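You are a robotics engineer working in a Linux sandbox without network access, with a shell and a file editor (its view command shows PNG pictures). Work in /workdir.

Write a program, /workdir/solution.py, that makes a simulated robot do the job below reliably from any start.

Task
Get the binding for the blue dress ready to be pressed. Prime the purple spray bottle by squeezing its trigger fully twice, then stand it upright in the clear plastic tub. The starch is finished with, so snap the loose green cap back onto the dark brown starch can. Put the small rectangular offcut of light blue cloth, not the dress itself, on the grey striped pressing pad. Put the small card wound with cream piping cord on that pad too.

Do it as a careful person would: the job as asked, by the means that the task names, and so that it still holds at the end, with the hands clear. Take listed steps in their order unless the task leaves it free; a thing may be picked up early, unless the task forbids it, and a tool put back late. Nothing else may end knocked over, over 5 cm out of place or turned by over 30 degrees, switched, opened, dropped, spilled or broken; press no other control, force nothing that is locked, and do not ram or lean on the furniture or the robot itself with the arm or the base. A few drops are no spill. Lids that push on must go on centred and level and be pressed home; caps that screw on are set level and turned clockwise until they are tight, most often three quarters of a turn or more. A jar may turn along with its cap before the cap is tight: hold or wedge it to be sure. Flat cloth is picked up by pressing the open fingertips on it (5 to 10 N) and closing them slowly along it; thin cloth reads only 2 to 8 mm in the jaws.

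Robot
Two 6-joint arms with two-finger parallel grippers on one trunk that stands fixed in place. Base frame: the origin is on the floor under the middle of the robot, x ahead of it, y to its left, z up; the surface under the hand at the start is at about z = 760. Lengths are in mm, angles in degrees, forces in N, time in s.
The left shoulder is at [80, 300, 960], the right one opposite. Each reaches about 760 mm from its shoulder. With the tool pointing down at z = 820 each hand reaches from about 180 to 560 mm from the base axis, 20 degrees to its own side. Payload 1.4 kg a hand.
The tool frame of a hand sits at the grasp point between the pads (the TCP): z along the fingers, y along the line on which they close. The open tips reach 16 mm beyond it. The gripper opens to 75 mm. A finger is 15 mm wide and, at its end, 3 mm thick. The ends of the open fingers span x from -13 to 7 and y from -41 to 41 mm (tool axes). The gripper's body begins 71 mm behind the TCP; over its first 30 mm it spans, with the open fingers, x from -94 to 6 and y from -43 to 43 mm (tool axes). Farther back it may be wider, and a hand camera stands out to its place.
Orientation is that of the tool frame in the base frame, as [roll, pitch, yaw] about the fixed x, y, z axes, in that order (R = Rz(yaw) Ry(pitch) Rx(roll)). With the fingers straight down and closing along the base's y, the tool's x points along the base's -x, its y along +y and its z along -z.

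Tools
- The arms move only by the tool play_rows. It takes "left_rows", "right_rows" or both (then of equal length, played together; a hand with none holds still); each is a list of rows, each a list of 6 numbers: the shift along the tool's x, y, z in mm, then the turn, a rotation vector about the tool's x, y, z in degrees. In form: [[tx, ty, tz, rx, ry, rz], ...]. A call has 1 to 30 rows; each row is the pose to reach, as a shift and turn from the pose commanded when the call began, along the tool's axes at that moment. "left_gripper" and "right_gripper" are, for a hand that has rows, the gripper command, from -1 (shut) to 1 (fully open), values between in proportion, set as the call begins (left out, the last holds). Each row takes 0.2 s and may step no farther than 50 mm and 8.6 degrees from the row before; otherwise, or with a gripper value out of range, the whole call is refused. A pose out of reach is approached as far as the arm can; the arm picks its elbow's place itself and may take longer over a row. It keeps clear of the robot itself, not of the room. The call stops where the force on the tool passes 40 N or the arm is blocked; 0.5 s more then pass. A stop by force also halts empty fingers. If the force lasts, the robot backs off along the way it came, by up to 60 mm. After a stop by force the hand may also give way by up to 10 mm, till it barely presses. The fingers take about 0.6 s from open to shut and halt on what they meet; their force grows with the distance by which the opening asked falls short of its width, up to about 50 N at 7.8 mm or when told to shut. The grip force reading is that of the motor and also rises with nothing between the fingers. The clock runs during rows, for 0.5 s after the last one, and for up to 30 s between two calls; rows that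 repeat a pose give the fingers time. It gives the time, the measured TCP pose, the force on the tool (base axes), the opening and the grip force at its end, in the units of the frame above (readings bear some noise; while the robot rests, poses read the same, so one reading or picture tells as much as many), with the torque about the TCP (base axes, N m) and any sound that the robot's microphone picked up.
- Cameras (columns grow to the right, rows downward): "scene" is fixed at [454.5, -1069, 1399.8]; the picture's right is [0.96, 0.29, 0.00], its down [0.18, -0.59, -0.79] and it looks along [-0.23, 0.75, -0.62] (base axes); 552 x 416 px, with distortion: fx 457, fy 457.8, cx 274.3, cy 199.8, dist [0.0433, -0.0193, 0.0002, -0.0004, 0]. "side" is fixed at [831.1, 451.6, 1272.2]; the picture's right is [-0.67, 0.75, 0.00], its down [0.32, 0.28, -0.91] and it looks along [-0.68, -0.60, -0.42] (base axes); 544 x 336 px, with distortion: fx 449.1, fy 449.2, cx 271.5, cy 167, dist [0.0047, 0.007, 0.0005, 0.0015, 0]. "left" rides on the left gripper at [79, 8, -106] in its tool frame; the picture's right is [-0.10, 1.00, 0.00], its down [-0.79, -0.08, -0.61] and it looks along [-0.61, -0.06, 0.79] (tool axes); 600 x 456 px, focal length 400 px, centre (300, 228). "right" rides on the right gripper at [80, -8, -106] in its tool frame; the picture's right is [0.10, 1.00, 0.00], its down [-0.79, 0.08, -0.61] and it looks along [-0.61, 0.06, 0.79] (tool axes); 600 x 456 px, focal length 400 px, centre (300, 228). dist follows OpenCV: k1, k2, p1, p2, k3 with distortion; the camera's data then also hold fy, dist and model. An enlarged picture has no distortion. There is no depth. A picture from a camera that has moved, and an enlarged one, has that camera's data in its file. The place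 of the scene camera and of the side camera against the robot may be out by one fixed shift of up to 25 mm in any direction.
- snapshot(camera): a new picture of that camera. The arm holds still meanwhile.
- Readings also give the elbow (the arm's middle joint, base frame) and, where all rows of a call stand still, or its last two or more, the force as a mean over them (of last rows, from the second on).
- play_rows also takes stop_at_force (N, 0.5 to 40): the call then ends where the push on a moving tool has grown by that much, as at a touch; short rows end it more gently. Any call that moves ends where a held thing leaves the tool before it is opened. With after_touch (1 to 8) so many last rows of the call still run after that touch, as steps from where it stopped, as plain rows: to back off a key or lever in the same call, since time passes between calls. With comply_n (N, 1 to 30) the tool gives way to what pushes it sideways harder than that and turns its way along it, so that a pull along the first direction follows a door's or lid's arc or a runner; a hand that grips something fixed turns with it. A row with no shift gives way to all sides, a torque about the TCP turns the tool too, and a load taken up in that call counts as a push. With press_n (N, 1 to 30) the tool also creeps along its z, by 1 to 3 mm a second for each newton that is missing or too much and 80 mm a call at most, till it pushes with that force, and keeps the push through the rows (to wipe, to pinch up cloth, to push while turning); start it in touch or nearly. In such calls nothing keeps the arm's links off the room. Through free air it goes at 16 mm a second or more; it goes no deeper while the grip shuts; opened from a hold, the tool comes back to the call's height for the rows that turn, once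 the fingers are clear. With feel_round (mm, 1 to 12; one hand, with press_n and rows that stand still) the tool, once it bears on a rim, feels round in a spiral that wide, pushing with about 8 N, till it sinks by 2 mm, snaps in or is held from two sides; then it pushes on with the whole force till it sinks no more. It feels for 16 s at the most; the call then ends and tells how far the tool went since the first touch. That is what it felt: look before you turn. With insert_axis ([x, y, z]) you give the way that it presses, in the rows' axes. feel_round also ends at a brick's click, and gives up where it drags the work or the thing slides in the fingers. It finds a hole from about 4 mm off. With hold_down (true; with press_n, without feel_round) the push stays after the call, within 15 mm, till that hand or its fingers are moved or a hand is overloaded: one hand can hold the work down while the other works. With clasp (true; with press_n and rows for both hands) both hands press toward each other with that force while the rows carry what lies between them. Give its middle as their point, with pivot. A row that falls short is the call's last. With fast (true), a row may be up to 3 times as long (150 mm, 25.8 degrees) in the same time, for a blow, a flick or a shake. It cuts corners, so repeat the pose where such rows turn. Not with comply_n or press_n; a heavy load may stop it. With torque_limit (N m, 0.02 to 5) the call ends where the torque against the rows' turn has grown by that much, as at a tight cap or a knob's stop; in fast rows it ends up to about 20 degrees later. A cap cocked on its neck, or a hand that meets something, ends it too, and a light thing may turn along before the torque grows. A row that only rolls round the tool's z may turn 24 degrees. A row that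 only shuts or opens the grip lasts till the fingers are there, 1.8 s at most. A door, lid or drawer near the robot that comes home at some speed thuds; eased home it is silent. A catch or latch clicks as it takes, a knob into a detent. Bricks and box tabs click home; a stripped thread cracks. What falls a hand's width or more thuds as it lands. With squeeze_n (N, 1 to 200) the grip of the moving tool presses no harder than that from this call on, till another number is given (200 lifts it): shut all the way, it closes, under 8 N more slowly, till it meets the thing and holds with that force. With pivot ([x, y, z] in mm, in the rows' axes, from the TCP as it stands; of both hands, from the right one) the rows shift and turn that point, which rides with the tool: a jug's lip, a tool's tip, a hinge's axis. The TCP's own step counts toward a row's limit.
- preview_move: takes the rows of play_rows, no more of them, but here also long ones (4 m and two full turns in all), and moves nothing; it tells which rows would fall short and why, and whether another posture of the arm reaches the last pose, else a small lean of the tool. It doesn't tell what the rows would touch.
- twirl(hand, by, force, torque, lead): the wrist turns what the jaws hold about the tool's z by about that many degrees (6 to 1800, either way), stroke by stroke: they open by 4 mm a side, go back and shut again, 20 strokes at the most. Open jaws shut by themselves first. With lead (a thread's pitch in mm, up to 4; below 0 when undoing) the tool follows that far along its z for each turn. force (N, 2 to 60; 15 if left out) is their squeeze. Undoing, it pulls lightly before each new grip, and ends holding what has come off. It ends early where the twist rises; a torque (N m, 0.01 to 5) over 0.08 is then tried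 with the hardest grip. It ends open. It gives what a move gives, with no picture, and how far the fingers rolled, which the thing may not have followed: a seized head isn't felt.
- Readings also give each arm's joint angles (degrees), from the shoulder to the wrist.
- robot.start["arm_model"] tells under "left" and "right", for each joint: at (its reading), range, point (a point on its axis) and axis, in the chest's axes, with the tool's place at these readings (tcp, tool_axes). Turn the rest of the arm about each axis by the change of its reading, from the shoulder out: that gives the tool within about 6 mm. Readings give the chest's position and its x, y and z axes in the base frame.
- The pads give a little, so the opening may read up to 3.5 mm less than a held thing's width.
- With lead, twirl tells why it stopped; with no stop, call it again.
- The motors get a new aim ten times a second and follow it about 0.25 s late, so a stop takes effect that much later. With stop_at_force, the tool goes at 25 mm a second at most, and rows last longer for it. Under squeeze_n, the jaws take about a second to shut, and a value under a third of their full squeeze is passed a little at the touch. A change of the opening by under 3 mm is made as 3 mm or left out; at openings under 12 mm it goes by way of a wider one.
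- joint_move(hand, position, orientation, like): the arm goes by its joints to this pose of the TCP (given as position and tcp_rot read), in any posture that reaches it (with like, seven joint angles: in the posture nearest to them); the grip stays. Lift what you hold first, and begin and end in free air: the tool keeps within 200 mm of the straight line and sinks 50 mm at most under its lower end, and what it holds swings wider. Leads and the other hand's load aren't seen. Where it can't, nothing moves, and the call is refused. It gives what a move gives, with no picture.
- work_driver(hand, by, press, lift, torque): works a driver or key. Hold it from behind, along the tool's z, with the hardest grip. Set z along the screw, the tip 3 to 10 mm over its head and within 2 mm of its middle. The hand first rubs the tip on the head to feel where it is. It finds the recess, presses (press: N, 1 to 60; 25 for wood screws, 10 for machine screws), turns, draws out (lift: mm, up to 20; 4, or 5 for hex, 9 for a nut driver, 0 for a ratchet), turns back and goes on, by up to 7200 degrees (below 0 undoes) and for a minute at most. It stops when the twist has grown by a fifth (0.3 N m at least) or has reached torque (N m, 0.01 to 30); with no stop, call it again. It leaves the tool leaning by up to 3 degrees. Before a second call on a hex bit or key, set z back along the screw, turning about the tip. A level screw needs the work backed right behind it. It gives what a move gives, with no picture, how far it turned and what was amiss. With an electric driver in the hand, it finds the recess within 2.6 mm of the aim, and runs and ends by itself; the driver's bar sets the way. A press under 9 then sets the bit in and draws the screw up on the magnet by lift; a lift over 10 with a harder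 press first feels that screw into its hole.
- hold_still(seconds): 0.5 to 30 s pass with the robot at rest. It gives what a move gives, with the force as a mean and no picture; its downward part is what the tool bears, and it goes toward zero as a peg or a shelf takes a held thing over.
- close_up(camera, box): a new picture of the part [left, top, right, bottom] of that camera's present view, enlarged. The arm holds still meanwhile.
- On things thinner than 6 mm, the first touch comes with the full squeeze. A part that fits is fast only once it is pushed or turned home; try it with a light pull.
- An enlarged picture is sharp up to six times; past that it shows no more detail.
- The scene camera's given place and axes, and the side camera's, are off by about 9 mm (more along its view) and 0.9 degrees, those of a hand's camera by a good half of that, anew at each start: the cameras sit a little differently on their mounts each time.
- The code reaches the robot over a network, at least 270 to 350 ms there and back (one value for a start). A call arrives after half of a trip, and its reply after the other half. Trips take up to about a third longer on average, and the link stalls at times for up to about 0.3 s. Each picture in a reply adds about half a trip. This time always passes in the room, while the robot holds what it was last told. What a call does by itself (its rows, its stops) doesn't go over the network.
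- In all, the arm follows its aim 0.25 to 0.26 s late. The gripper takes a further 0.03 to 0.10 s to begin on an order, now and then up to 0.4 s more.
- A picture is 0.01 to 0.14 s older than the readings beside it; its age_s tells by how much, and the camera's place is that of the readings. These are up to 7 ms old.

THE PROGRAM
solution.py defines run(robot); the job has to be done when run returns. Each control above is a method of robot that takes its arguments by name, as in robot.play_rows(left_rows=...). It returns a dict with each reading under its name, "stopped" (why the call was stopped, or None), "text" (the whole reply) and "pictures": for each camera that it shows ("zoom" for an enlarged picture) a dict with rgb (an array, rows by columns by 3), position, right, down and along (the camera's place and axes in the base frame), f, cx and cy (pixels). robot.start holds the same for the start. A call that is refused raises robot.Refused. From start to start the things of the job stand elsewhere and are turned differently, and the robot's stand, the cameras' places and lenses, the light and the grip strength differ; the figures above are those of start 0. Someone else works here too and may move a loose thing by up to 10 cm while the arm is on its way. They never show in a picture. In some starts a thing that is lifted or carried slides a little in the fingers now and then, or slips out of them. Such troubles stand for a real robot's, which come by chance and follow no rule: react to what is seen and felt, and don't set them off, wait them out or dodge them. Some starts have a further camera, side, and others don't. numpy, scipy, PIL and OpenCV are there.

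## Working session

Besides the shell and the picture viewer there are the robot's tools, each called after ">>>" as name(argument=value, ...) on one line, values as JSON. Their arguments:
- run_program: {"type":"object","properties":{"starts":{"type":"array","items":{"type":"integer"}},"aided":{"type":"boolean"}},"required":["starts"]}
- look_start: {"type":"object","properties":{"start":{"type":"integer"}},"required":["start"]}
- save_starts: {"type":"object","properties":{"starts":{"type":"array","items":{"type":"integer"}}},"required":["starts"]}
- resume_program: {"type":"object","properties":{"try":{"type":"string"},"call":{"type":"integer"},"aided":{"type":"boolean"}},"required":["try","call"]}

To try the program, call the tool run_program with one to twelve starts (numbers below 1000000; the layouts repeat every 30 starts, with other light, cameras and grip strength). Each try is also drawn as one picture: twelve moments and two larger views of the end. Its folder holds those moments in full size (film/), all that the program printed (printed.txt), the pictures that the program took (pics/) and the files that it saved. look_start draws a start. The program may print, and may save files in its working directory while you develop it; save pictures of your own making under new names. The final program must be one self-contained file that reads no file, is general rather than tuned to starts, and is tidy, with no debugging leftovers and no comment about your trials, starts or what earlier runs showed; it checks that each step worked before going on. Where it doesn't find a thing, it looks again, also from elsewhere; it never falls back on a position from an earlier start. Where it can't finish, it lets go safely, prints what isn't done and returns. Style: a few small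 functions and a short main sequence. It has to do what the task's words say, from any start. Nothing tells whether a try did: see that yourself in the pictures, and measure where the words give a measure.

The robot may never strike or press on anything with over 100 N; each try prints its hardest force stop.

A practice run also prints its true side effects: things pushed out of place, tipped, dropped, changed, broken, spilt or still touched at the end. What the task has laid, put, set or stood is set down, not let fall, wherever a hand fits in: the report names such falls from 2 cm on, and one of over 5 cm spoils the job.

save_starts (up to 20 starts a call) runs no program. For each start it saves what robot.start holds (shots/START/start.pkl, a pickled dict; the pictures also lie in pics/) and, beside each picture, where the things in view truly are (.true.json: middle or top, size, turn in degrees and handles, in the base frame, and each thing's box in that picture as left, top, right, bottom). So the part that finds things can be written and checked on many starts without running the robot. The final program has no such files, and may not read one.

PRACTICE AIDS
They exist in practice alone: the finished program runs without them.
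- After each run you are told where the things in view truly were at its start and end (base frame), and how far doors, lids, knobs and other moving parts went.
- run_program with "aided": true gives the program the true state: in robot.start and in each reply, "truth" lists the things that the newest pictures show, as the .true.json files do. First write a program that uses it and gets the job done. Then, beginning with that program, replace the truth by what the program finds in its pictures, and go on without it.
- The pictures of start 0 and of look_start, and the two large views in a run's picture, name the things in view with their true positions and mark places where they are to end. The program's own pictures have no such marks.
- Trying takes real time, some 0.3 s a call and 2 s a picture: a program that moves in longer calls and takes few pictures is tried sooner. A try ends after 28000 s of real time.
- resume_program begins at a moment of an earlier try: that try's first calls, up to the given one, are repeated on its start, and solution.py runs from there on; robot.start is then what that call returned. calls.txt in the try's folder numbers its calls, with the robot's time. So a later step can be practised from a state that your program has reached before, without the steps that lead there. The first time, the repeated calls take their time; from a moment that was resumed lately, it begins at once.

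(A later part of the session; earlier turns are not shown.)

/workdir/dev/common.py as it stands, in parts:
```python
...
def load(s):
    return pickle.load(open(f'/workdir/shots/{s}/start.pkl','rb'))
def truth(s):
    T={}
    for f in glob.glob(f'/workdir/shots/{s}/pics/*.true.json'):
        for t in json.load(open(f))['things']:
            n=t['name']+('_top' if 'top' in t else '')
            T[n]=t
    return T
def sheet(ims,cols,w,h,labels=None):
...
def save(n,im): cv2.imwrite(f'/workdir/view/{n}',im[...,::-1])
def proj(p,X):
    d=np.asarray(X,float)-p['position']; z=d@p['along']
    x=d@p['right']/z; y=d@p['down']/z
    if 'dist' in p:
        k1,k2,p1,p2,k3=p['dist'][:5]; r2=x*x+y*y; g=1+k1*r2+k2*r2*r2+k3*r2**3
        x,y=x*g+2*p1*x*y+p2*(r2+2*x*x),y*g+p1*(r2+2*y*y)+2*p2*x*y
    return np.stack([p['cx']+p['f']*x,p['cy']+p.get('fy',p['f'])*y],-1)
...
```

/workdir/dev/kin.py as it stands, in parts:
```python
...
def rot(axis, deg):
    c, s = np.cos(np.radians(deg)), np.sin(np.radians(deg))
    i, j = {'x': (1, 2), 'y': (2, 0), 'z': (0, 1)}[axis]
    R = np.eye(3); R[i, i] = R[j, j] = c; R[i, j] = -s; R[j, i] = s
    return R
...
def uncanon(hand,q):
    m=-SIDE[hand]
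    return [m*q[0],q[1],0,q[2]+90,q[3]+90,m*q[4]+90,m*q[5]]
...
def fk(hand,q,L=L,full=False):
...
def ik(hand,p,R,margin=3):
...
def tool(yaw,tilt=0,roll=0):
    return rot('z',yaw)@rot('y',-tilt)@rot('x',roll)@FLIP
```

View /workdir/view/z.png

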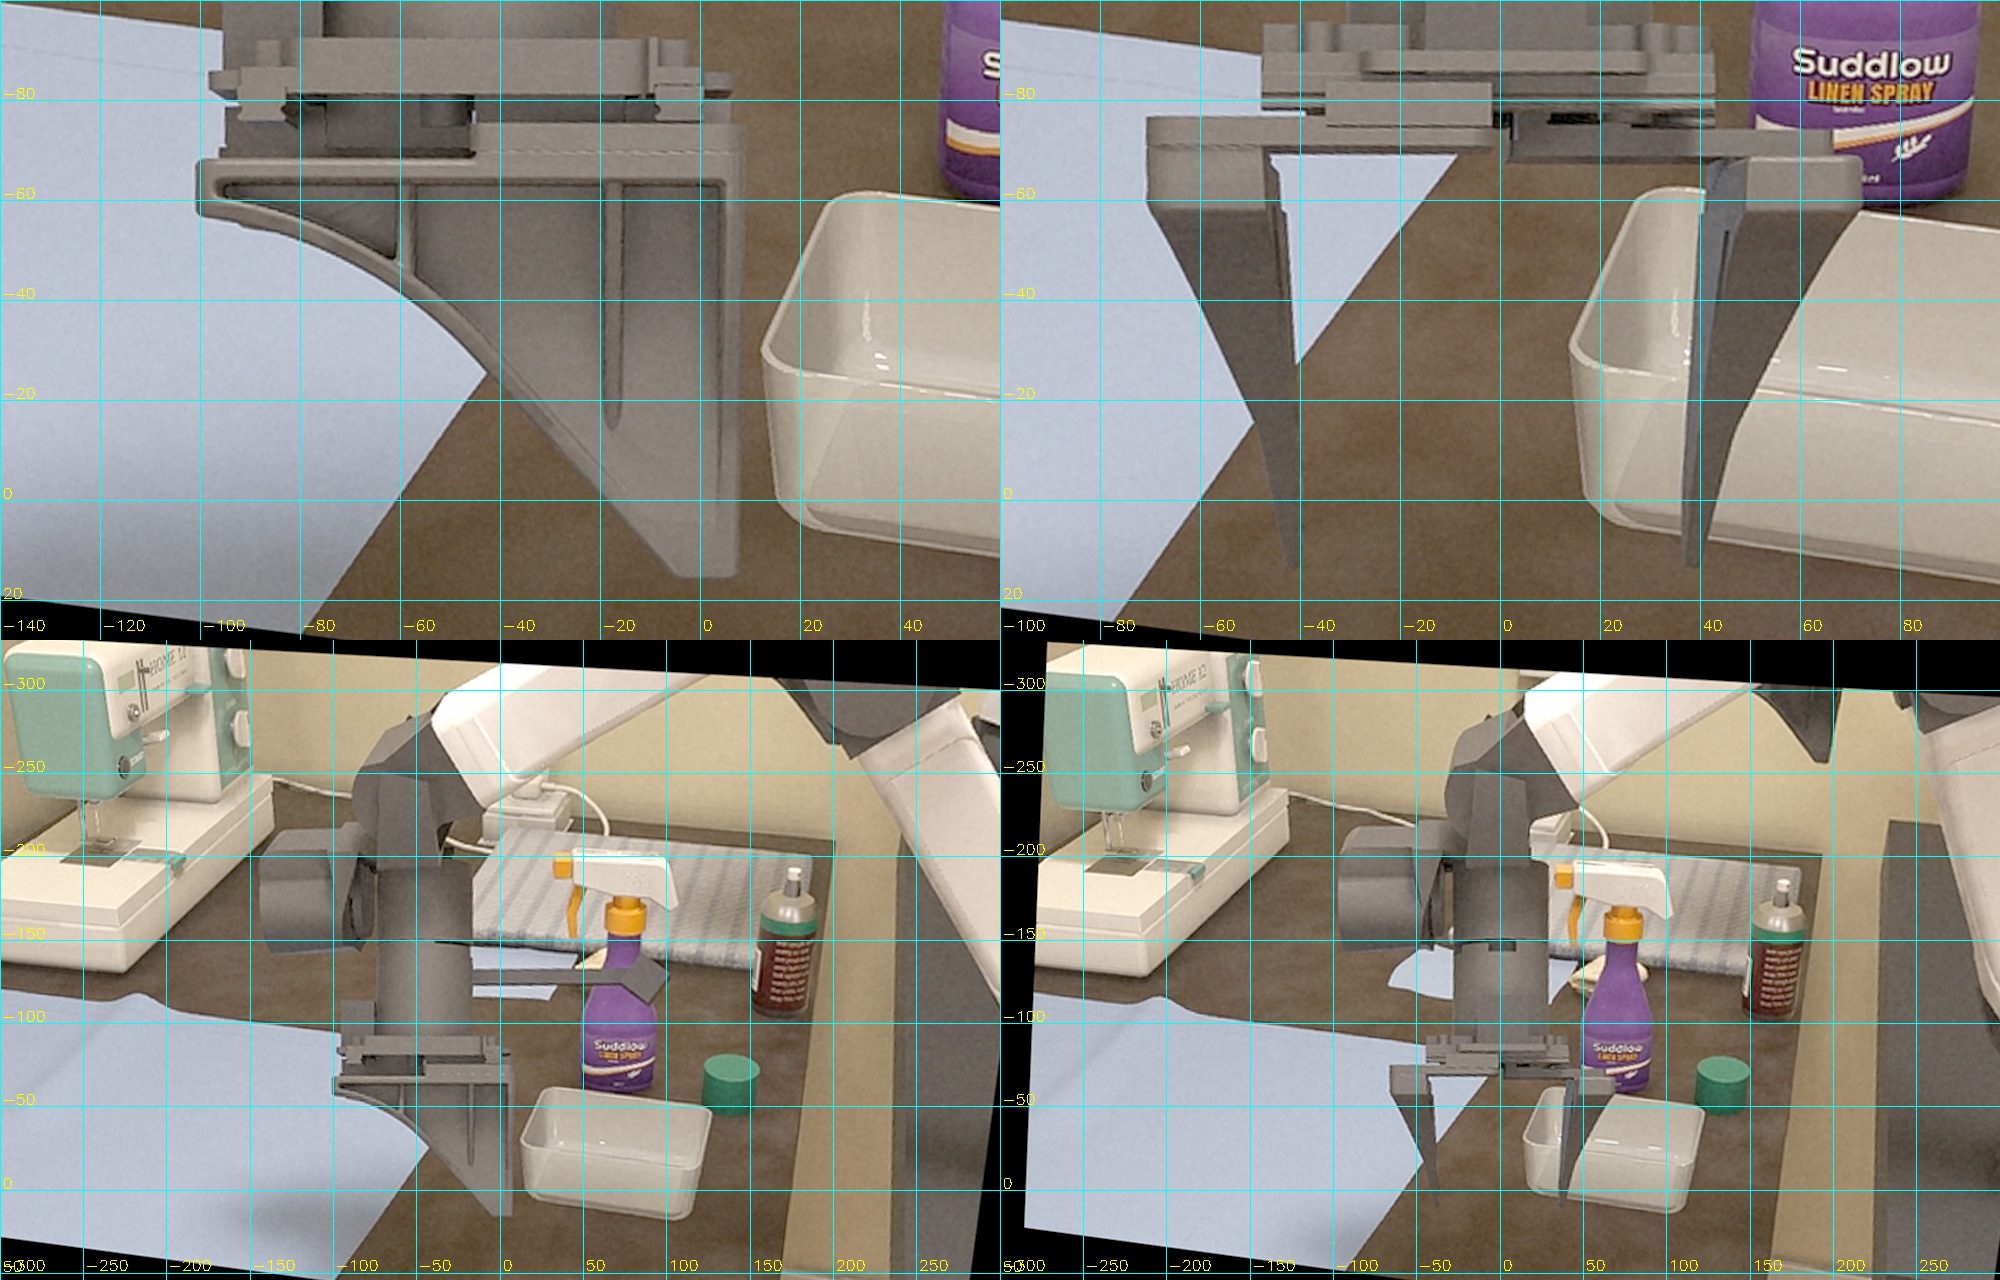

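```bash
cd /workdir; cat dev/kin.py > solution.py; cat >> solution.py <<'E'
import pickle
def run(robot):
    S=robot.start
    def zoom(cam,X,r):
        p=S['pictures'][cam]; d=np.array(X,float)-p['position']; z=d@p['along']; H,W=p['rgb'].shape[:2]
        u=[p['cx']+p['f']*(d@p['right'])/z,p['cy']+p['f']*(d@p['down'])/z]; h=r*p['f']/z
        return robot.close_up(camera=cam,box=[int(max(0,u[0]-h)),int(max(0,u[1]-h)),int(min(W,u[0]+h)),int(min(H,u[1]+h))])['pictures']['zoom']
    T={t['name']:t for t in S['truth'] if 'centre' in t}
    b=np.array(T['small spray bottle']['centre'])
    Z=[zoom('side',b,125),zoom('side',b+[0,0,55],70),zoom('side',T['starch can']['centre'],90),zoom('side',T['notions tub']['centre'],70)]
    pickle.dump(dict(Z=Z,T=T),open('cal.pkl','wb'))
E
cd dev; python3 -c "
from common import *
for s in range(40):
    p=load(s)['pictures']['side']; T=truth(s); b=T['small spray bottle']; v=np.array(b['centre'])-p['position']
    az=np.degrees(np.arctan2(v[1],v[0])); 
    if abs((az-b['yaw'])%180-90)<25: print(s,round(np.linalg.norm(v)),'el',round(np.degrees(np.arcsin(-v[2]/np.linalg.norm(v)))),'rel',round((az-b['yaw'])%180))
"
```

```text
3 1134 el 25 rel 84
4 1249 el 15 rel 97
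9 808 el 32 rel 92
12 861 el 22 rel 93
14 744 el 30 rel 86
19 1233 el 26 rel 69
22 834 el 15 rel 103
27 959 el 28 rel 88
28 853 el 21 rel 82
34 1282 el 25 rel 108
```

>>> run_program(starts=[4], aided=true)

```text
start 4: the program ran to its end; ended at 2 s after 4 calls; force stops 0; side effects: none; picture: runs/007_start4/film.png
truly, at the start (base frame, mm): small spray bottle middle [427.0, 38.0, 861.0], turned -36.0 degrees; small spray bottle trigger middle [402.0, 56.0, 918.0], turned to -0.0 degrees (shut 0.0, open 20.0); notions tub top [360.0, 230.0, 764.0], turned -4.0 degrees; starch can middle [262.0, -78.0, 823.0], turned -158.0 degrees; blue offcut middle [555.0, -104.0, 761.0], its own corners [[468.0, -164.0, 761.0], [635.0, -159.0, 767.0], [641.0, -54.0, 760.0], [474.0, -57.0, 760.0]], 100% lying open; pressing pad top [433.0, -310.0, 781.0], turned 0.0 degrees; card of piping cord middle [428.0, -68.0, 775.0], turned 110.0 degrees; spray button middle [262.0, -78.0, 891.0], slid to -0.0 (shut 0.0, open 2.0); marker pen middle [300.0, 550.0, 769.0], turned -90.0 degrees; pressing pad middle [433.0, -310.0, 772.0], turned 0.0 degrees; starch can cap middle [290.0, 90.0, 777.0], turned -90.0 degrees; notions tub middle [360.0, 230.0, 785.0], turned 0.0 degrees; purple clip jaw middle [300.0, 748.0, 772.0], turned to -0.0 degrees (shut 0.0, open 32.0); fabric clip middle [300.0, 747.0, 764.0], turned -90.0 degrees; sewing pin middle [510.0, 715.0, 761.0], turned 78.0 degrees
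truly, at the end (base frame, mm): small spray bottle middle [427.0, 38.0, 861.0], turned -36.0 degrees; small spray bottle trigger middle [402.0, 56.0, 918.0], turned to -0.0 degrees (shut 0.0, open 20.0); notions tub top [360.0, 230.0, 764.0], turned -4.0 degrees; starch can middle [262.0, -78.0, 823.0], turned -158.0 degrees; blue offcut middle [555.0, -104.0, 761.0], its own corners [[468.0, -164.0, 761.0], [635.0, -159.0, 767.0], [641.0, -54.0, 760.0], [474.0, -57.0, 760.0]], 100% lying open; pressing pad top [433.0, -310.0, 781.0], turned 0.0 degrees; card of piping cord middle [428.0, -68.0, 775.0], turned 110.0 degrees; spray button middle [262.0, -78.0, 891.0], slid to -0.0 (shut 0.0, open 2.0); marker pen middle [300.0, 550.0, 769.0], turned -90.0 degrees; pressing pad middle [433.0, -310.0, 772.0], turned 0.0 degrees; starch can cap middle [290.0, 90.0, 777.0], turned -90.0 degrees; notions tub middle [360.0, 230.0, 785.0], turned 0.0 degrees; purple clip jaw middle [300.0, 748.0, 772.0], turned to -0.0 degrees (shut 0.0, open 32.0); fabric clip middle [300.0, 747.0, 764.0], turned -90.0 degrees; sewing pin middle [510.0, 715.0, 761.0], turned 78.0 degrees
truly, parts that move: small spray bottle trigger turns from 0 (shut) to 20 (open) degrees: -0 at the start, -0 to -0 on the way, -0 at the end; spray button slides from 0 (shut) to 2 (open) mm: -0 at the start, -0 to -0 on the way, -0 at the end; purple clip jaw turns from 0 (shut) to 32 (open) degrees: -0 at the start, -0 to -0 on the way, -0 at the end
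```

```bash
cd /workdir/dev; cat > t2.py <<'E'
from common import *
from kin import *
D=pickle.load(open(sorted(glob.glob('../runs/*/cal.pkl'))[-1],'rb')); T=D['T']
ims=[]
def rectv(p,c,yaw,s,a0,z0,st,W=660,H=900):
    a,z=np.meshgrid(a0+s*np.arange(W),z0-s*np.arange(H)); X=np.zeros(a.shape+(3,)); X[...,0]=a; X[...,2]=z
    u=proj(p,X@rot('z',yaw).T+[c[0],c[1],760]).astype(np.float32); im=cv2.remap(p['rgb'],u[...,0],u[...,1],cv2.INTER_CUBIC); im=np.uint8(255*(im/255)**.7)
    for v in range(-300,300,st):
        i=int((v-a0)/s); j=int((z0-v)/s)
        cv2.line(im,(i,0),(i,H),(0,200,200),1); cv2.line(im,(0,j),(W,j),(0,200,200),1); cv2.putText(im,str(v),(i+2,H-10),0,.45,(255,255,0)); cv2.putText(im,str(v),(2,j-2),0,.45,(255,255,0))
    ims.append(im)
b=T['small spray bottle']; c=T['starch can']
rectv(D['Z'][0],b['centre'],b['yaw'],.27,-85,225,10)
rectv(D['Z'][1],b['centre'],b['yaw'],.18,-60,235,10)
v=np.array(c['centre'])-D['Z'][2]['position']; print(v)
rectv(D['Z'][2],c['centre'],np.degrees(np.arctan2(v[1],v[0]))-90,.2,-60,160,10)
save('z.png',sheet(ims,3,660,900))
E
python3 t2.py
```

```text
[ -753.4 -1169.6  -358.9]
```

View /workdir/view/z.png

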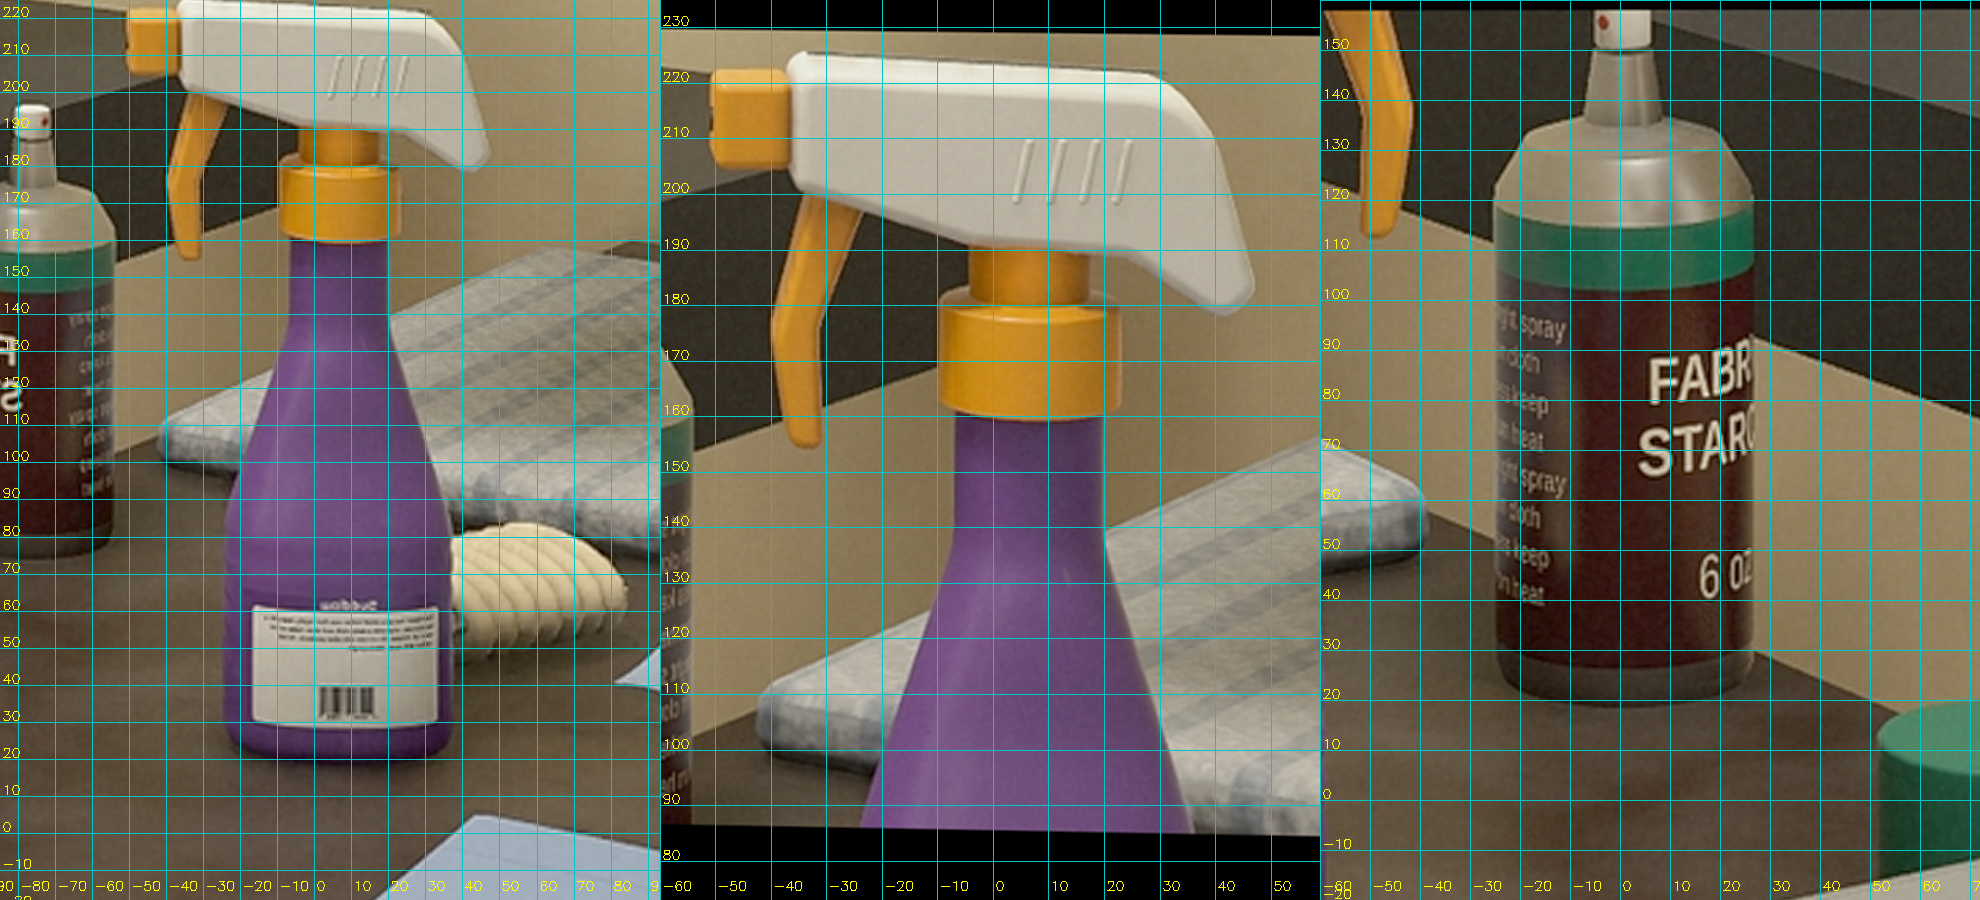

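```bash
cd /workdir; cat dev/kin.py > solution.py; cat >> solution.py <<'E'
import pickle
def run(robot):
    np.set_printoptions(precision=2,suppress=True,linewidth=170,sign=' ')
    out=open('fr.txt','w')
    for h,p,R in [('right',np.array([420,-300,900.]),tool(0,10)),('left',np.array([560,400,960.]),tool(20,75))]:
        if h=='left': robot.joint_move(hand=h,position=[350,450,1020],orientation=Rot.from_matrix(tool(20,20)).as_euler('xyz',degrees=True).tolist())
        q=ik(h,p,R)
        robot.joint_move(hand=h,position=list(map(float,p)),orientation=Rot.from_matrix(R).as_euler('xyz',degrees=True).tolist(),like=list(map(float,uncanon(h,q))))
        def show(n,r,q):
            m=ik(h,np.array(r[h+'_position']),Rot.from_euler('xyz',r[h+'_tcp_rot'],degrees=True).as_matrix())
            print(n.ljust(8),m-q,np.array(r[h+'_position'])-fk(h,q)[0],r[h+'_contact_force'],file=out)
        show('jm',robot.hold_still(seconds=0.5),q)
        sg=np.array([1,-1,1,1,1,1])
        for d in [3,.3,.3,-.3,-.3,-.3,-.3,-.3,-.3,-3,1,1]:
            p0,R0=fk(h,q); rows=[]
            for k in (.25,.5,.75,1) if abs(d)>1 else (1,):
                p1,R1=fk(h,q+d*k*sg); rows.append(list(map(float,np.r_[R0.T@(p1-p0),Rot.from_matrix(R0.T@R1).as_rotvec(degrees=True)])))
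            q=q+d*sg
            show(str(d),robot.play_rows(**{h+'_rows':rows}),q)
            if abs(d)>1:
                show('hold',robot.hold_still(seconds=0.5),q); show('hold',robot.hold_still(seconds=3),q)
    out.close()
E
```

```text
(no output)
```

>>> run_program(starts=[4], aided=true)

```text
start 4: the program ran to its end; ended at 55 s after 37 calls; force stops 0; side effects: none; picture: runs/008_start4/film.png
truly, at the start (base frame, mm): small spray bottle middle [427.0, 38.0, 861.0], turned -36.0 degrees; small spray bottle trigger middle [402.0, 56.0, 918.0], turned to -0.0 degrees (shut 0.0, open 20.0); notions tub top [360.0, 230.0, 764.0], turned -4.0 degrees; starch can middle [262.0, -78.0, 823.0], turned -158.0 degrees; blue offcut middle [555.0, -104.0, 761.0], its own corners [[468.0, -164.0, 761.0], [635.0, -159.0, 767.0], [641.0, -54.0, 760.0], [474.0, -57.0, 760.0]], 100% lying open; pressing pad top [433.0, -310.0, 781.0], turned 0.0 degrees; card of piping cord middle [428.0, -68.0, 775.0], turned 110.0 degrees; spray button middle [262.0, -78.0, 891.0], slid to -0.0 (shut 0.0, open 2.0); marker pen middle [300.0, 550.0, 769.0], turned -90.0 degrees; pressing pad middle [433.0, -310.0, 772.0], turned 0.0 degrees; starch can cap middle [290.0, 90.0, 777.0], turned -90.0 degrees; notions tub middle [360.0, 230.0, 785.0], turned 0.0 degrees; purple clip jaw middle [300.0, 748.0, 772.0], turned to -0.0 degrees (shut 0.0, open 32.0); fabric clip middle [300.0, 747.0, 764.0], turned -90.0 degrees; sewing pin middle [510.0, 715.0, 761.0], turned 78.0 degrees
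truly, at the end (base frame, mm): small spray bottle middle [427.0, 38.0, 861.0], turned -36.0 degrees; small spray bottle trigger middle [402.0, 56.0, 918.0], turned to -0.0 degrees (shut 0.0, open 20.0); notions tub top [360.0, 230.0, 764.0], turned -4.0 degrees; starch can middle [262.0, -78.0, 823.0], turned -158.0 degrees; blue offcut middle [555.0, -104.0, 761.0], its own corners [[468.0, -164.0, 761.0], [635.0, -159.0, 767.0], [641.0, -54.0, 760.0], [474.0, -57.0, 760.0]], 100% lying open; pressing pad top [433.0, -310.0, 781.0], turned 0.0 degrees; card of piping cord middle [428.0, -68.0, 775.0], turned 110.0 degrees; pressing pad middle [433.0, -310.0, 772.0], turned 0.0 degrees; spray button middle [262.0, -78.0, 891.0], slid to -0.0 (shut 0.0, open 2.0); sewing machine plug middle [600.0, -500.0, 809.0], turned -90.0 degrees; blue dress middle [760.0, 520.0, 761.0], its own corners [[491.0, 63.0, 761.0], [1023.0, 60.0, 761.0], [904.0, 1015.0, 761.0], [616.0, 1015.0, 761.0]], 100% lying open; notions tub middle [360.0, 230.0, 785.0], turned 0.0 degrees; marker pen middle [300.0, 550.0, 769.0], turned -90.0 degrees; sewing pin middle [510.0, 715.0, 761.0], turned 78.0 degrees; starch can cap middle [290.0, 90.0, 777.0], turned -90.0 degrees; sewing machine cord middle [771.0, -496.0, 769.0]
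truly, parts that move: small spray bottle trigger turns from 0 (shut) to 20 (open) degrees: -0 at the start, -0 to -0 on the way, -0 at the end; spray button slides from 0 (shut) to 2 (open) mm: -0 at the start, -0 to -0 on the way, -0 at the end; purple clip jaw turns from 0 (shut) to 32 (open) degrees: -0 at the start, -0 to -0 on the way, -0 at the end
```

```bash
cd /workdir; cat runs/008*/fr.txt
```

```text
jm       [-0.01 -0.45 -0.03 -0.02  0.13  0.19] [ 0.7 -0.3  2.8] [-1.5, -0.5, 1.2]
3        [-0.38  0.74 -0.33  0.   -0.59 -0.3 ] [ 1.04 -0.7  -2.77] [5.9, -0.4, 0.4]
hold     [-0.32  0.74 -0.34  0.01 -0.58 -0.23] [ 1.04 -0.3  -2.77] [1.6, -1.3, -0.2]
hold     [-0.29  0.72 -0.31 -0.   -0.59 -0.31] [ 0.94 -0.2  -2.77] [1.4, -0.4, -0.2]
0.3      [-0.21  0.93 -0.66 -0.03 -0.46 -0.32] [ 2.74  0.04 -2.51] [4.8, -0.8, 0.7]
0.3      [-0.06  0.68 -0.47 -0.34 -0.33 -0.38] [ 3.24  0.5  -1.95] [4.5, -0.6, 0.2]
-0.3     [ 0.16  0.41 -0.16  0.02 -0.04 -0.16] [ 0.34  0.94 -1.61] [-1.2, 0.0, -0.8]
-0.3     [ 0.35  0.17  0.04  0.05  0.07  0.13] [-0.66  1.9  -1.07] [-6.0, -1.3, -0.8]
-0.3     [ 0.32 -0.15  0.4   0.29  0.26  0.3 ] [-3.25  1.19 -0.73] [-1.5, 0.4, -0.2]
-0.3     [ 0.06 -0.36  0.39  0.47  0.13  0.24] [-3.75  0.    0.5 ] [-4.0, 0.3, -1.1]
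-0.3     [ 0.23 -0.24  0.09  0.75  0.42  0.42] [-3.44  0.35  1.13] [-5.4, 1.2, -0.6]
-0.3     [ 0.16 -0.39  0.4   0.47  0.22  0.54] [-3.73  0.62  0.66] [-3.9, 0.6, -0.4]
-3       [ 0.28 -0.59  0.51  0.29  0.46  0.49] [-3.32  0.89  1.34] [-5.9, 0.8, -0.3]
hold     [ 0.31 -0.58  0.47  0.31  0.57  0.52] [-3.22  0.79  1.44] [-3.3, 1.2, -0.2]
hold     [ 0.29 -0.62  0.54  0.19  0.56  0.51] [-3.02  0.69  1.44] [-3.3, 0.5, -1.1]
1        [-0.21  0.33  0.04 -0.37 -0.06 -0.11] [ 0.99 -1.26 -2.16] [-1.0, -0.4, -0.1]
1        [-0.18  0.54 -0.18 -0.47 -0.45 -0.48] [ 2.36 -0.12 -2.48] [3.5, 0.5, -0.3]
jm       [ 0.04 -0.63 -0.41  0.41  0.31  0.11] [ 1.2 -0.3  6.8] [-0.6, 1.0, 1.8]
3        [-0.39  0.71 -0.37 -0.58 -0.52 -0.39] [ 3.15 -1.63 -0.92] [4.6, -0.5, -2.4]
hold     [-0.3   0.67 -0.32 -0.59 -0.43 -0.39] [ 2.85 -1.13 -0.92] [3.9, 0.5, -1.0]
hold     [-0.26  0.65 -0.27 -0.62 -0.39 -0.38] [ 2.65 -0.93 -1.02] [3.2, -0.5, -1.0]
0.3      [-0.11  0.7  -0.19 -0.63 -0.11 -0.2 ] [ 2.19 -0.35 -2.06] [2.5, 1.1, -3.7]
0.3      [-0.32  0.75 -0.41 -0.29 -0.36 -0.31] [ 2.73 -1.44 -2.11] [3.3, 0.2, 0.2]
-0.3     [-0.14  0.46 -0.05  0.06 -0.16 -0.08] [ 0.19 -0.75 -3.56] [-3.2, -1.3, -1.7]
-0.3     [ 0.04  0.17  0.23  0.16  0.11  0.21] [-1.45 -0.13 -3.72] [0.5, -0.5, -0.5]
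-0.3     [ 0.14 -0.09  0.36  0.27  0.09  0.03] [-2.37  0.51 -2.87] [-2.1, 0.6, -0.5]
-0.3     [ 0.16 -0.39  0.19  0.74  0.22  0.31] [-2.48  0.58 -0.92] [-7.5, -0.1, -0.2]
-0.3     [ 0.24 -0.49  0.39  0.19  0.26  0.17] [-2.38  1.06  0.43] [-1.7, -0.5, -1.4]
-0.3     [ 0.26 -0.5   0.49  0.44  0.43  0.18] [-3.17  0.67 -1.11] [-4.0, 0.6, 0.0]
-3       [ 0.21 -0.38  0.33  0.76  0.33  0.13] [-2.87  0.69 -2.06] [-4.1, 0.1, -0.8]
hold     [ 0.2  -0.38  0.18  0.9   0.33  0.1 ] [-2.47  0.69 -1.56] [-4.0, -0.5, -0.7]
hold     [ 0.22 -0.34  0.16  0.78  0.43  0.14] [-2.07  0.59 -1.26] [-3.5, 0.3, 0.2]
1        [-0.17  0.58 -0.12 -0.24 -0.2  -0.31] [ 1.14 -1.03 -3.15] [0.1, -2.1, 0.0]
1        [-0.18  0.82 -0.31 -0.74 -0.27 -0.02] [ 2.81 -0.4  -1.8 ] [4.0, 0.3, -1.1]
```

```bash
cd /workdir/dev; cat > t3.py <<'E'
from common import *
ims=[]
for s,z in [(5,893),(9,893),(13,760),(29,760)]:
    p=load(s)['pictures']['scene']
    xs,ys=np.meshgrid(np.arange(900,-300,-2.),np.arange(700,-900,-2.),indexing='ij')
    u=proj(p,np.stack([xs,ys,z+0*xs],-1)).astype(np.float32); im=cv2.remap(p['rgb'],u[...,0],u[...,1],cv2.INTER_LINEAR); im=np.uint8(255*(im/255)**.7)
    for v in range(-900,900,100):
        i=int((700-v)/2); j=int((900-v)/2)
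        cv2.line(im,(i,0),(i,600),(0,160,160),1); cv2.line(im,(0,j),(800,j),(0,160,160),1); cv2.putText(im,str(v),(i+2,590),0,.4,(255,255,0)); cv2.putText(im,str(v),(2,j-2),0,.4,(255,255,0))
    ims.append(im)
save('z.png',sheet(ims,2,800,600))
E
python3 t3.py
```

```text
(no output)
```

View /workdir/view/z.png

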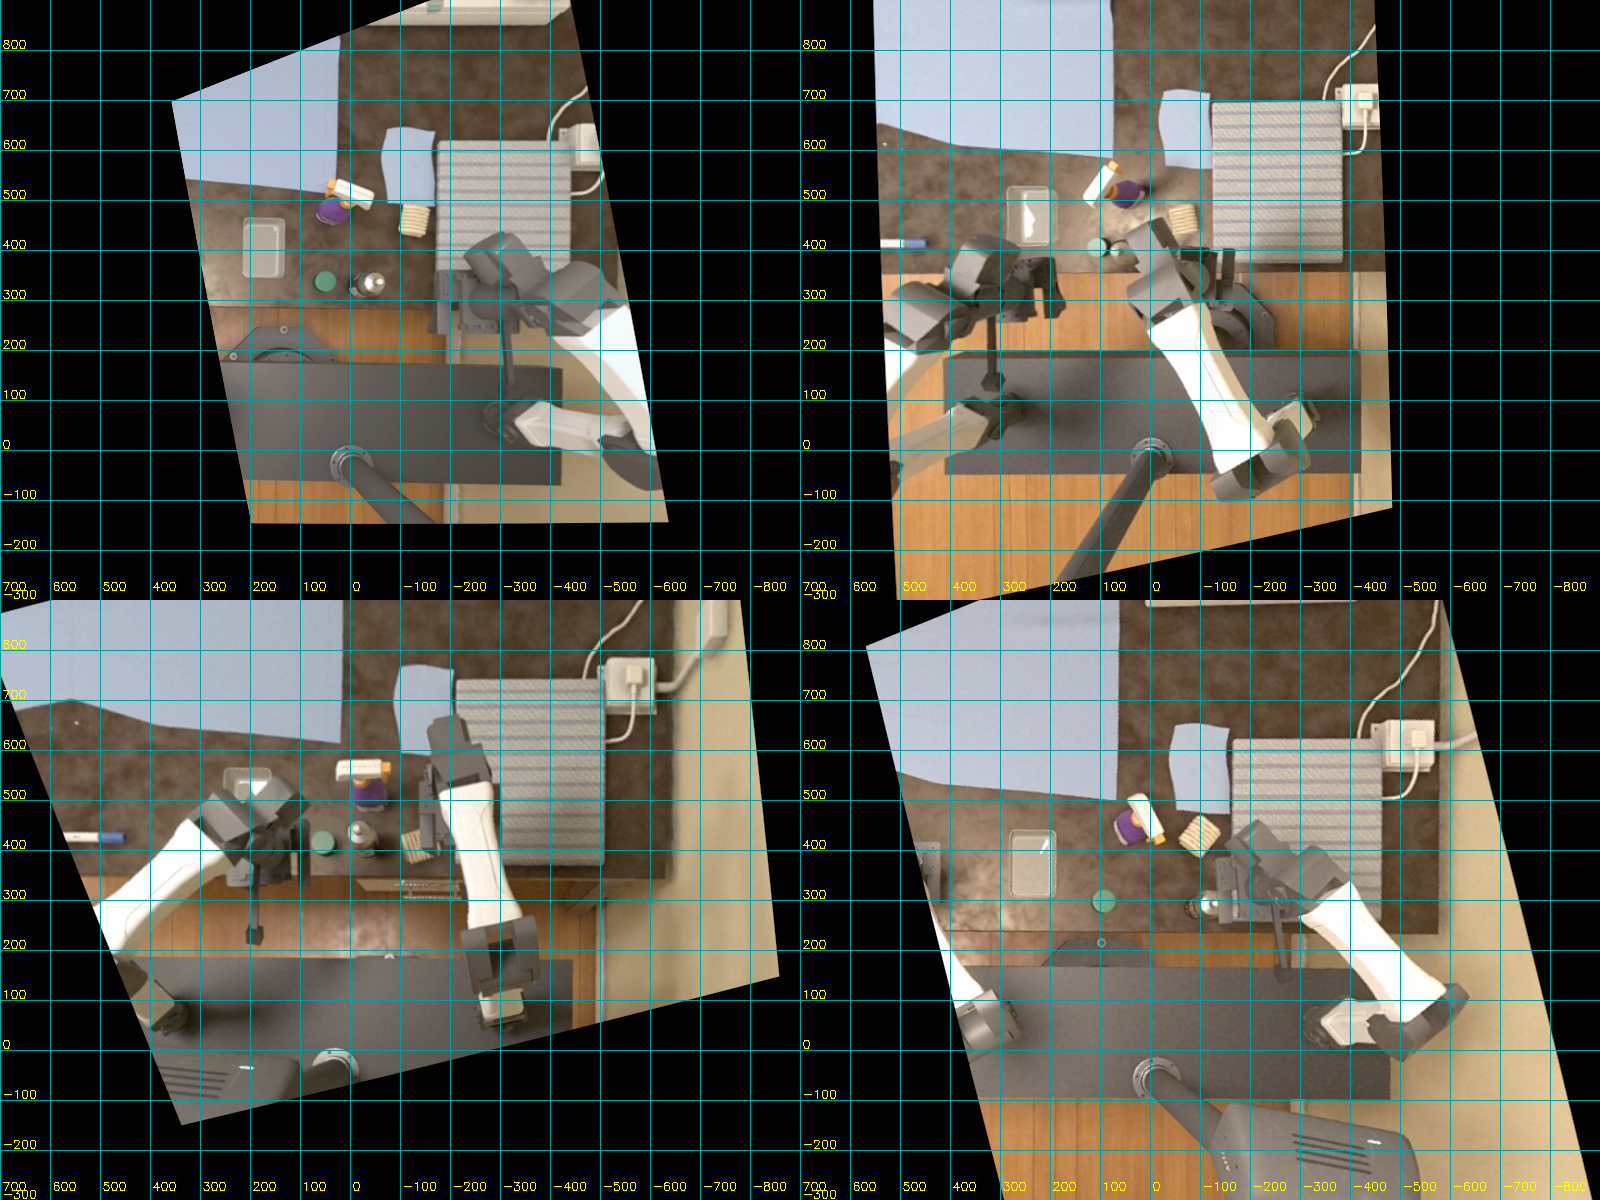

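```bash
mkdir -p /workdir/dev/src; cd /workdir/dev; cat > src/10_geom.py <<'E'
"""Get the binding ready to be pressed: prime and stow the spray bottle, cap the starch can,
and put the offcut and the card of cord on the pressing pad.

Lengths are in mm, angles in degrees, poses are 4 x 4 matrices in the base frame.
"""
import itertools
import math

import cv2
import numpy as np
from scipy.optimize import least_squares
from scipy.spatial import ConvexHull
from scipy.spatial.transform import Rotation

TABLE = 760.0
UP = np.array([0.0, 0.0, 1.0])


class Trouble(Exception):
    """A step did not work out; the text says why."""


# ---------------------------------------------------------------- geometry

def turn(axis, angle):
    c, s = math.cos(math.radians(angle)), math.sin(math.radians(angle))
    i, j = {"x": (1, 2), "y": (2, 0), "z": (0, 1)}[axis]
    pose = np.eye(4)
    pose[i, i], pose[i, j], pose[j, i], pose[j, j] = c, -s, s, c
    return pose


def shift(x=0.0, y=0.0, z=0.0):
    pose = np.eye(4)
    pose[:3, 3] = x, y, z
    return pose


def from_row(row):
    pose = shift(*row[:3])
    pose[:3, :3] = cv2.Rodrigues(np.radians(np.asarray(row[3:], float)))[0]
    return pose


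def to_row(pose):
    return np.r_[pose[:3, 3], Rotation.from_matrix(pose[:3, :3]).as_rotvec(degrees=True)]


def inverse(pose):
    return np.linalg.inv(pose)


def apply(pose, points):
    return np.asarray(points, float) @ pose[:3, :3].T + pose[:3, 3]


def place(pose):
    return pose[:3, 3]


def heading(vector):
    return math.degrees(math.atan2(vector[1], vector[0]))


def lean(pose):
    """The angle between a pose's z axis and the vertical."""
    return math.degrees(math.acos(np.clip(pose[2, 2], -1, 1)))


def length(vector):
    return np.linalg.norm(vector, axis=-1)


def wrap(angle, period=360):
    return (angle + period / 2) % period - period / 2


def between(start, end, step=12.0):
    """Poses along the straight way from start to end, the end included."""
    row = to_row(inverse(start) @ end)
    count = max(1, math.ceil(max(length(row[:3]), 3 * length(row[3:])) / step))
    return [start @ from_row(row * k / count) for k in range(1, count + 1)]


E
cat > src/20_shapes.py <<'E'
# ---------------------------------------------------------------- shapes of the things

def rings(*levels):
    """Points on level ellipses, each given as (height, radius) or (height, radius x, radius y)."""
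    a = np.linspace(0, 2 * np.pi, 20, endpoint=False)
    return np.vstack([np.c_[r[0] * np.cos(a), r[-1] * np.sin(a), z + 0 * a] for z, *r in levels])


def slab(outline, width):
    """An outline in x and z, given a width in y."""
    return np.array([(x, y, z) for x, z in outline for y in (-width / 2, width / 2)], float)


def box(xs, ys, zs):
    return np.array(list(itertools.product(xs, ys, zs)), float)


def rounded(z, half_x, half_y, radius):
    """Points on a level rectangle with round corners."""
    a = np.radians([corner + k for corner in (0, 90, 180, 270) for k in (1, 30, 60, 89)])
    return np.c_[np.sign(np.cos(a)) * (half_x - radius) + radius * np.cos(a),
                 np.sign(np.sin(a)) * (half_y - radius) + radius * np.sin(a), z + 0 * a]


class Part:
    """A convex piece of one colour."""

    def __init__(self, colour, points):
        self.colour, self.points = colour, points
        self.planes = np.unique(ConvexHull(points).equations.round(4), axis=0)
        self.low, self.high = points.min(0), points.max(0)

    def gap(self, points, radii):
        """The least distance to these spheres; below zero where they cut into the part."""
        rough = length(np.maximum(0, np.maximum(self.low - points, points - self.high))) - radii
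        near = rough < 40
        if not near.any():
            return 40.0
        exact = (points[near] @ self.planes[:, :3].T + self.planes[:, 3]).max(1) - radii[near]
        return float(np.where(exact > 0, np.maximum(exact, rough[near]), exact).min())


# Each thing's origin is the middle of its foot. The bottle's nozzle points along its -x.
SHAPES = {
    "bottle": [Part("purple", rings((0, 28, 21), (5, 31, 23.5), (58, 31, 23.5), (75, 27, 21), (116, 13.5))),
               Part("purple", rings((116, 13.4), (140, 13.3))),
               Part("orange", rings((140, 16.3), (159, 16.3))),
               Part("orange", rings((159, 10.5), (169, 10.5))),
               Part("white", slab([(-43.5, 180), (-43.5, 202), (23, 198), (17, 168), (-8, 170)], 22)),
               Part("white", slab([(23, 198), (32, 190), (40, 162), (35, 157), (17, 168)], 22)),
               Part("orange", box((-57.5, -43.5), (-8, 8), (183, 199))),
               Part("orange", slab([(-41, 179), (-30, 176), (-37.5, 154), (-46, 154)], 12)),
               Part("orange", slab([(-46, 154), (-37.5, 154), (-37.5, 133), (-43, 133)], 12))],
    "can": [Part("brown", rings((0, 26), (84, 26))),
            Part("green", rings((84, 26), (96, 26))),
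            Part("metal", rings((96, 26), (108, 20), (112, 8))),
            Part("metal", rings((112, 8), (126, 6))),
            Part("white", rings((126, 5.5), (136, 5.5)))],
    "cap": [Part("green", rings((0, 22.5), (34, 22.5)))],
    "card": [Part("cream", np.vstack([box((-35, 35), (-24, 24), (14, 16)), box((-29, 29), (-30, 30), (11, 19)),
                                      box((-29, 29), (-20, 20), (3, 27)), box((-29, 29), (-7, 7), (0, 30))]))],
    "tub": [Part("clear", np.vstack([rounded(0, 58, 38, 10), rounded(50, 65, 45, 13)]))],
    "pad": [Part("grey", box((-180, 180), (-145, 145), (0, 21)))],
}
CROSSBAR = Part("black", box((-60, 185), (-425, 425), (835, 895)))


E
cat > src/30_kin.py <<'E'
# ---------------------------------------------------------------- the arms' build

FINGERS_DOWN = np.diag([-1.0, 1.0, -1.0, 1.0])
JOINT_LOW = np.array([-120, -60, -88, -178, -88, -118.0])
JOINT_HIGH = np.array([120, 118, 85, -2, 88, 118.0])
JOINT_AXES = ("z", "y", "y", "y", "x", "z")
JOINT_SIGNS = (1, 1, 1, 1, -1, -1)
LINKS = ((20, 0, 0), (0, 0, 264), (245, 0, 60), (0, 0, -74), (0, 0, 0), (-44, 0, -166.3))
FRICTION_LAG = np.array([0.25, 0.55, 0.35, 0.45, 0.35, 0.3])
FULL_OPENING = 75.0
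FINGERTIP = 15.5
# A finger's sections: tool z, how far it extends towards -x, and its thickness.
FINGER = np.array([(15.5, -4.5, 2.5), (0, -18, 6), (-16, -32, 10), (-39, -56, 19), (-50, -76, 25),
                   (-56, -94, 28), (-72, -94, 28)])


def link_frames(base, joints):
    """The frame after each joint, and last the tool's."""
    frames, frame = [], shift(*base)
    for axis, sign, angle, link in zip(JOINT_AXES, JOINT_SIGNS, joints, LINKS):
        frames.append(frame @ turn(axis, sign * angle))
        frame = frames[-1] @ shift(*link)
    return frames + [frame @ FINGERS_DOWN]


def solve_joints(base, tool):
    """The elbow-up joint angles for a tool pose, or None beyond the arm's length."""
    wrist = tool @ FINGERS_DOWN @ shift(44, 0, 166.3)
    x, y, z = place(wrist) - base
    swing = heading((x, y))
    m = turn("z", -swing) @ wrist
    pitch = math.atan2(m[0, 2], m[2, 2])
    out, up = math.hypot(x, y) - 20 + 74 * math.sin(pitch), z + 74 * math.cos(pitch)
    span, upper, fore = math.hypot(out, up), 264.0, math.hypot(245, 60)
    if not 60 < span < upper + fore:
        return None
    shoulder = math.atan2(out, up) - math.acos((upper ** 2 + span ** 2 - fore ** 2) / (2 * upper * span))
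    forearm = math.atan2(out - upper * math.sin(shoulder), up - upper * math.cos(shoulder)) - math.atan2(245, 60)
    return np.r_[swing, np.degrees([shoulder, forearm - shoulder, pitch - forearm,
                                    math.asin(np.clip(m[1, 2], -1, 1)), -math.atan2(m[1, 0], m[1, 1])])]


def spheres(points, radius):
    points = np.atleast_2d(points)
    return np.c_[points, np.full(len(points), float(radius))]


def finger_spheres():
    found = []
    for z in (15, 11, 7, 3, -1, -6, -11, -17, -24, -32, -41, -51, -62):
        back, thick = (np.interp(-z, -FINGER[:, 0], FINGER[:, k]) for k in (1, 2))
        r = thick / 2
        found += [(x, r, z, r) for x in np.linspace(7 - r, back + 1.3 * r, 2 + int((7 - back) / (4 + r)))]
    return np.array(found)


FINGER_SPHERES = finger_spheres()
PALM_SPHERES = np.vstack([spheres(box((-83, -57, -31, -5), (-33, -11, 11, 33), (-80,)), 14),
                          spheres(box((-44,), (0,), (-105, -130, -160, -185)), 32), spheres((-82, 0, -100), 18)])
CAMERA_SPHERES = np.vstack([spheres(box(range(0, 80, 15), (0,), (-125,)), 12),
                            spheres(box((88,), (-8, 8), (-122,)), 18)])


def hand_spheres(opening):
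    """Spheres (x, y, z, radius) that fill the hand, in the tool frame."""
    finger = FINGER_SPHERES + (0, opening / 2, 0, 0)
    return np.vstack([finger, finger * (1, -1, 1, 1), PALM_SPHERES, CAMERA_SPHERES])


def moved(pose, balls):
    return np.c_[apply(pose, balls[:, :3]), balls[:, 3]]


def sphere_gap(these, those):
    apart = length(these[:, None, :3] - those[None, :, :3])
    return float((apart - these[:, None, 3] - those[None, :, 3]).min())


def pointing(yaw, tilt, roll=0.0):
    """Fingers down, tilted away from the camera's side towards the heading yaw."""
    return turn("z", yaw) @ turn("y", -tilt) @ turn("x", roll) @ FINGERS_DOWN


E
cat > t4.py <<'E'
from common import truth
exec(''.join(open(f'src/{n}.py').read() for n in ['10_geom','20_shapes','30_kin']))
N={'bottle':'small spray bottle','can':'starch can','cap':'starch can cap','card':'card of piping cord','tub':'notions tub','pad':'pressing pad'}
def poses(s):
    T=truth(s); P={k:shift(*T[n]['centre'][:2],760)@turn('z',T[n]['yaw']) for k,n in N.items()}
    P['bottle']=P['bottle']@shift(8.7); return P
def gap(n,P,B): L=apply(inverse(P),B[:,:3]); return min(p.gap(L,B[:,3]) for p in SHAPES[n])
H=hand_spheres(75)
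def sq(side,tilt,zc):
    # tool point (xc, zt) meets the bottle's centre plane at height zc
    if tilt>0: pt=(-10.5,0,8.5)
    else: pt=(7,0,0)
    return shift(-15,0,zc)@pointing(90*side,tilt)@shift(*[-v for v in pt])
if __name__=='__main__':
  for tilt in (100,90,80,70,60,-40,-50,-60,-70,-90):
    print(tilt,[round(SHAPES['bottle'][5].gap(apply(sq(1,tilt,z),H[:,:3]),H[:,3]),1) for z in (136,140,144,148)],round((apply(sq(1,tilt,142),H[:,:3])[:,2]-H[:,3]).min()))
  for s in range(30):
    P=poses(s); o=[]
    for h,y in (('L',300),('R',-300)):
      for side in (1,-1):
        for tilt in (90,80,-45,-60):
            T=P['bottle']@sq(side,tilt,142); qs=[solve_joints(np.array([60,y,960]),T@shift(z=-d)) for d in (0,45)]
            if any(q is None for q in qs): continue
            m=min(min((q-JOINT_LOW).min(),(JOINT_HIGH-q).min()) for q in qs)
            g=min(gap(n,P[n],moved(T@shift(z=-d),H)) for n in P if n!='bottle' for d in (0,22,45))
            B=moved(T@shift(z=-45),H); g=min(g,CROSSBAR.gap(B[:,:3],B[:,3]))
            if m>4 and g>0: o.append(f'{h}{side:+d}/{tilt}:g{g:.0f},m{m:.0f}')
    print(s,' '.join(o))
E
python3 t4.py
```

```text
100 [12.2, 9.3, 7.0, 4.0] 4
90 [8.4, 5.8, 4.3, 1.8] 26
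80 [5.3, 2.3, 1.8, -0.3] 50
70 [2.4, -0.5, -1.0, -2.1] 76
60 [-2.0, -2.4, -4.2, -4.2] 104
-40 [5.1, 3.3, 1.4, -1.3] 122
-50 [9.2, 6.8, 3.8, 0.5] 104
-60 [13.1, 9.7, 6.3, 2.9] 87
-70 [16.0, 12.3, 8.9, 5.5] 71
-90 [21.5, 17.8, 14.1, 10.7] 35
0 L-1/90:g7,m17 L-1/80:g26,m37 R+1/-45:g40,m20 R+1/-60:g32,m12
1 L-1/-45:g40,m26 L-1/-60:g37,m22 R-1/80:g20,m33
2 L+1/80:g17,m24
3 R+1/-45:g40,m5 R-1/80:g20,m12
4 R+1/80:g7,m22
5 L+1/80:g20,m24 R+1/90:g6,m8 R+1/80:g20,m13
6 R+1/-45:g40,m5 R-1/80:g20,m12
7 L-1/-45:g40,m11 L-1/-60:g37,m8 R-1/90:g31,m14 R-1/80:g39,m18
8 R-1/80:g1,m17
9 R-1/80:g20,m32
10 L-1/-45:g40,m11 R-1/80:g2,m36
11 L-1/90:g10,m5 L-1/80:g10,m31 R-1/90:g10,m21 R-1/80:g10,m31
12 R+1/90:g10,m12 R+1/80:g21,m36
13 L-1/80:g2,m28 R-1/80:g2,m29
14 L+1/-45:g40,m20 L+1/-60:g37,m21 R+1/80:g27,m22
15 L-1/-45:g40,m26 L-1/-60:g37,m24 R-1/90:g6,m26 R-1/80:g14,m31
16 L+1/-45:g40,m25 L+1/-60:g37,m21
17 L+1/-45:g40,m7
18 
19 L+1/-45:g40,m19 L+1/-60:g37,m18 R+1/80:g22,m33
20 L-1/80:g2,m29 R-1/80:g2,m38
21 
22 L+1/-45:g10,m24
23 L+1/80:g6,m26 R+1/80:g6,m27
24 R+1/80:g5,m31
25 L-1/80:g16,m30 R-1/80:g16,m26
26 L+1/-45:g12,m18 L-1/80:g13,m8 R-1/80:g13,m18
27 L+1/-45:g40,m16 L+1/-60:g40,m15 R+1/90:g16,m18 R+1/80:g36,m22
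28 R+1/90:g3,m15 R+1/80:g24,m39
29 R-1/-45:g40,m12 R-1/-60:g40,m9
```

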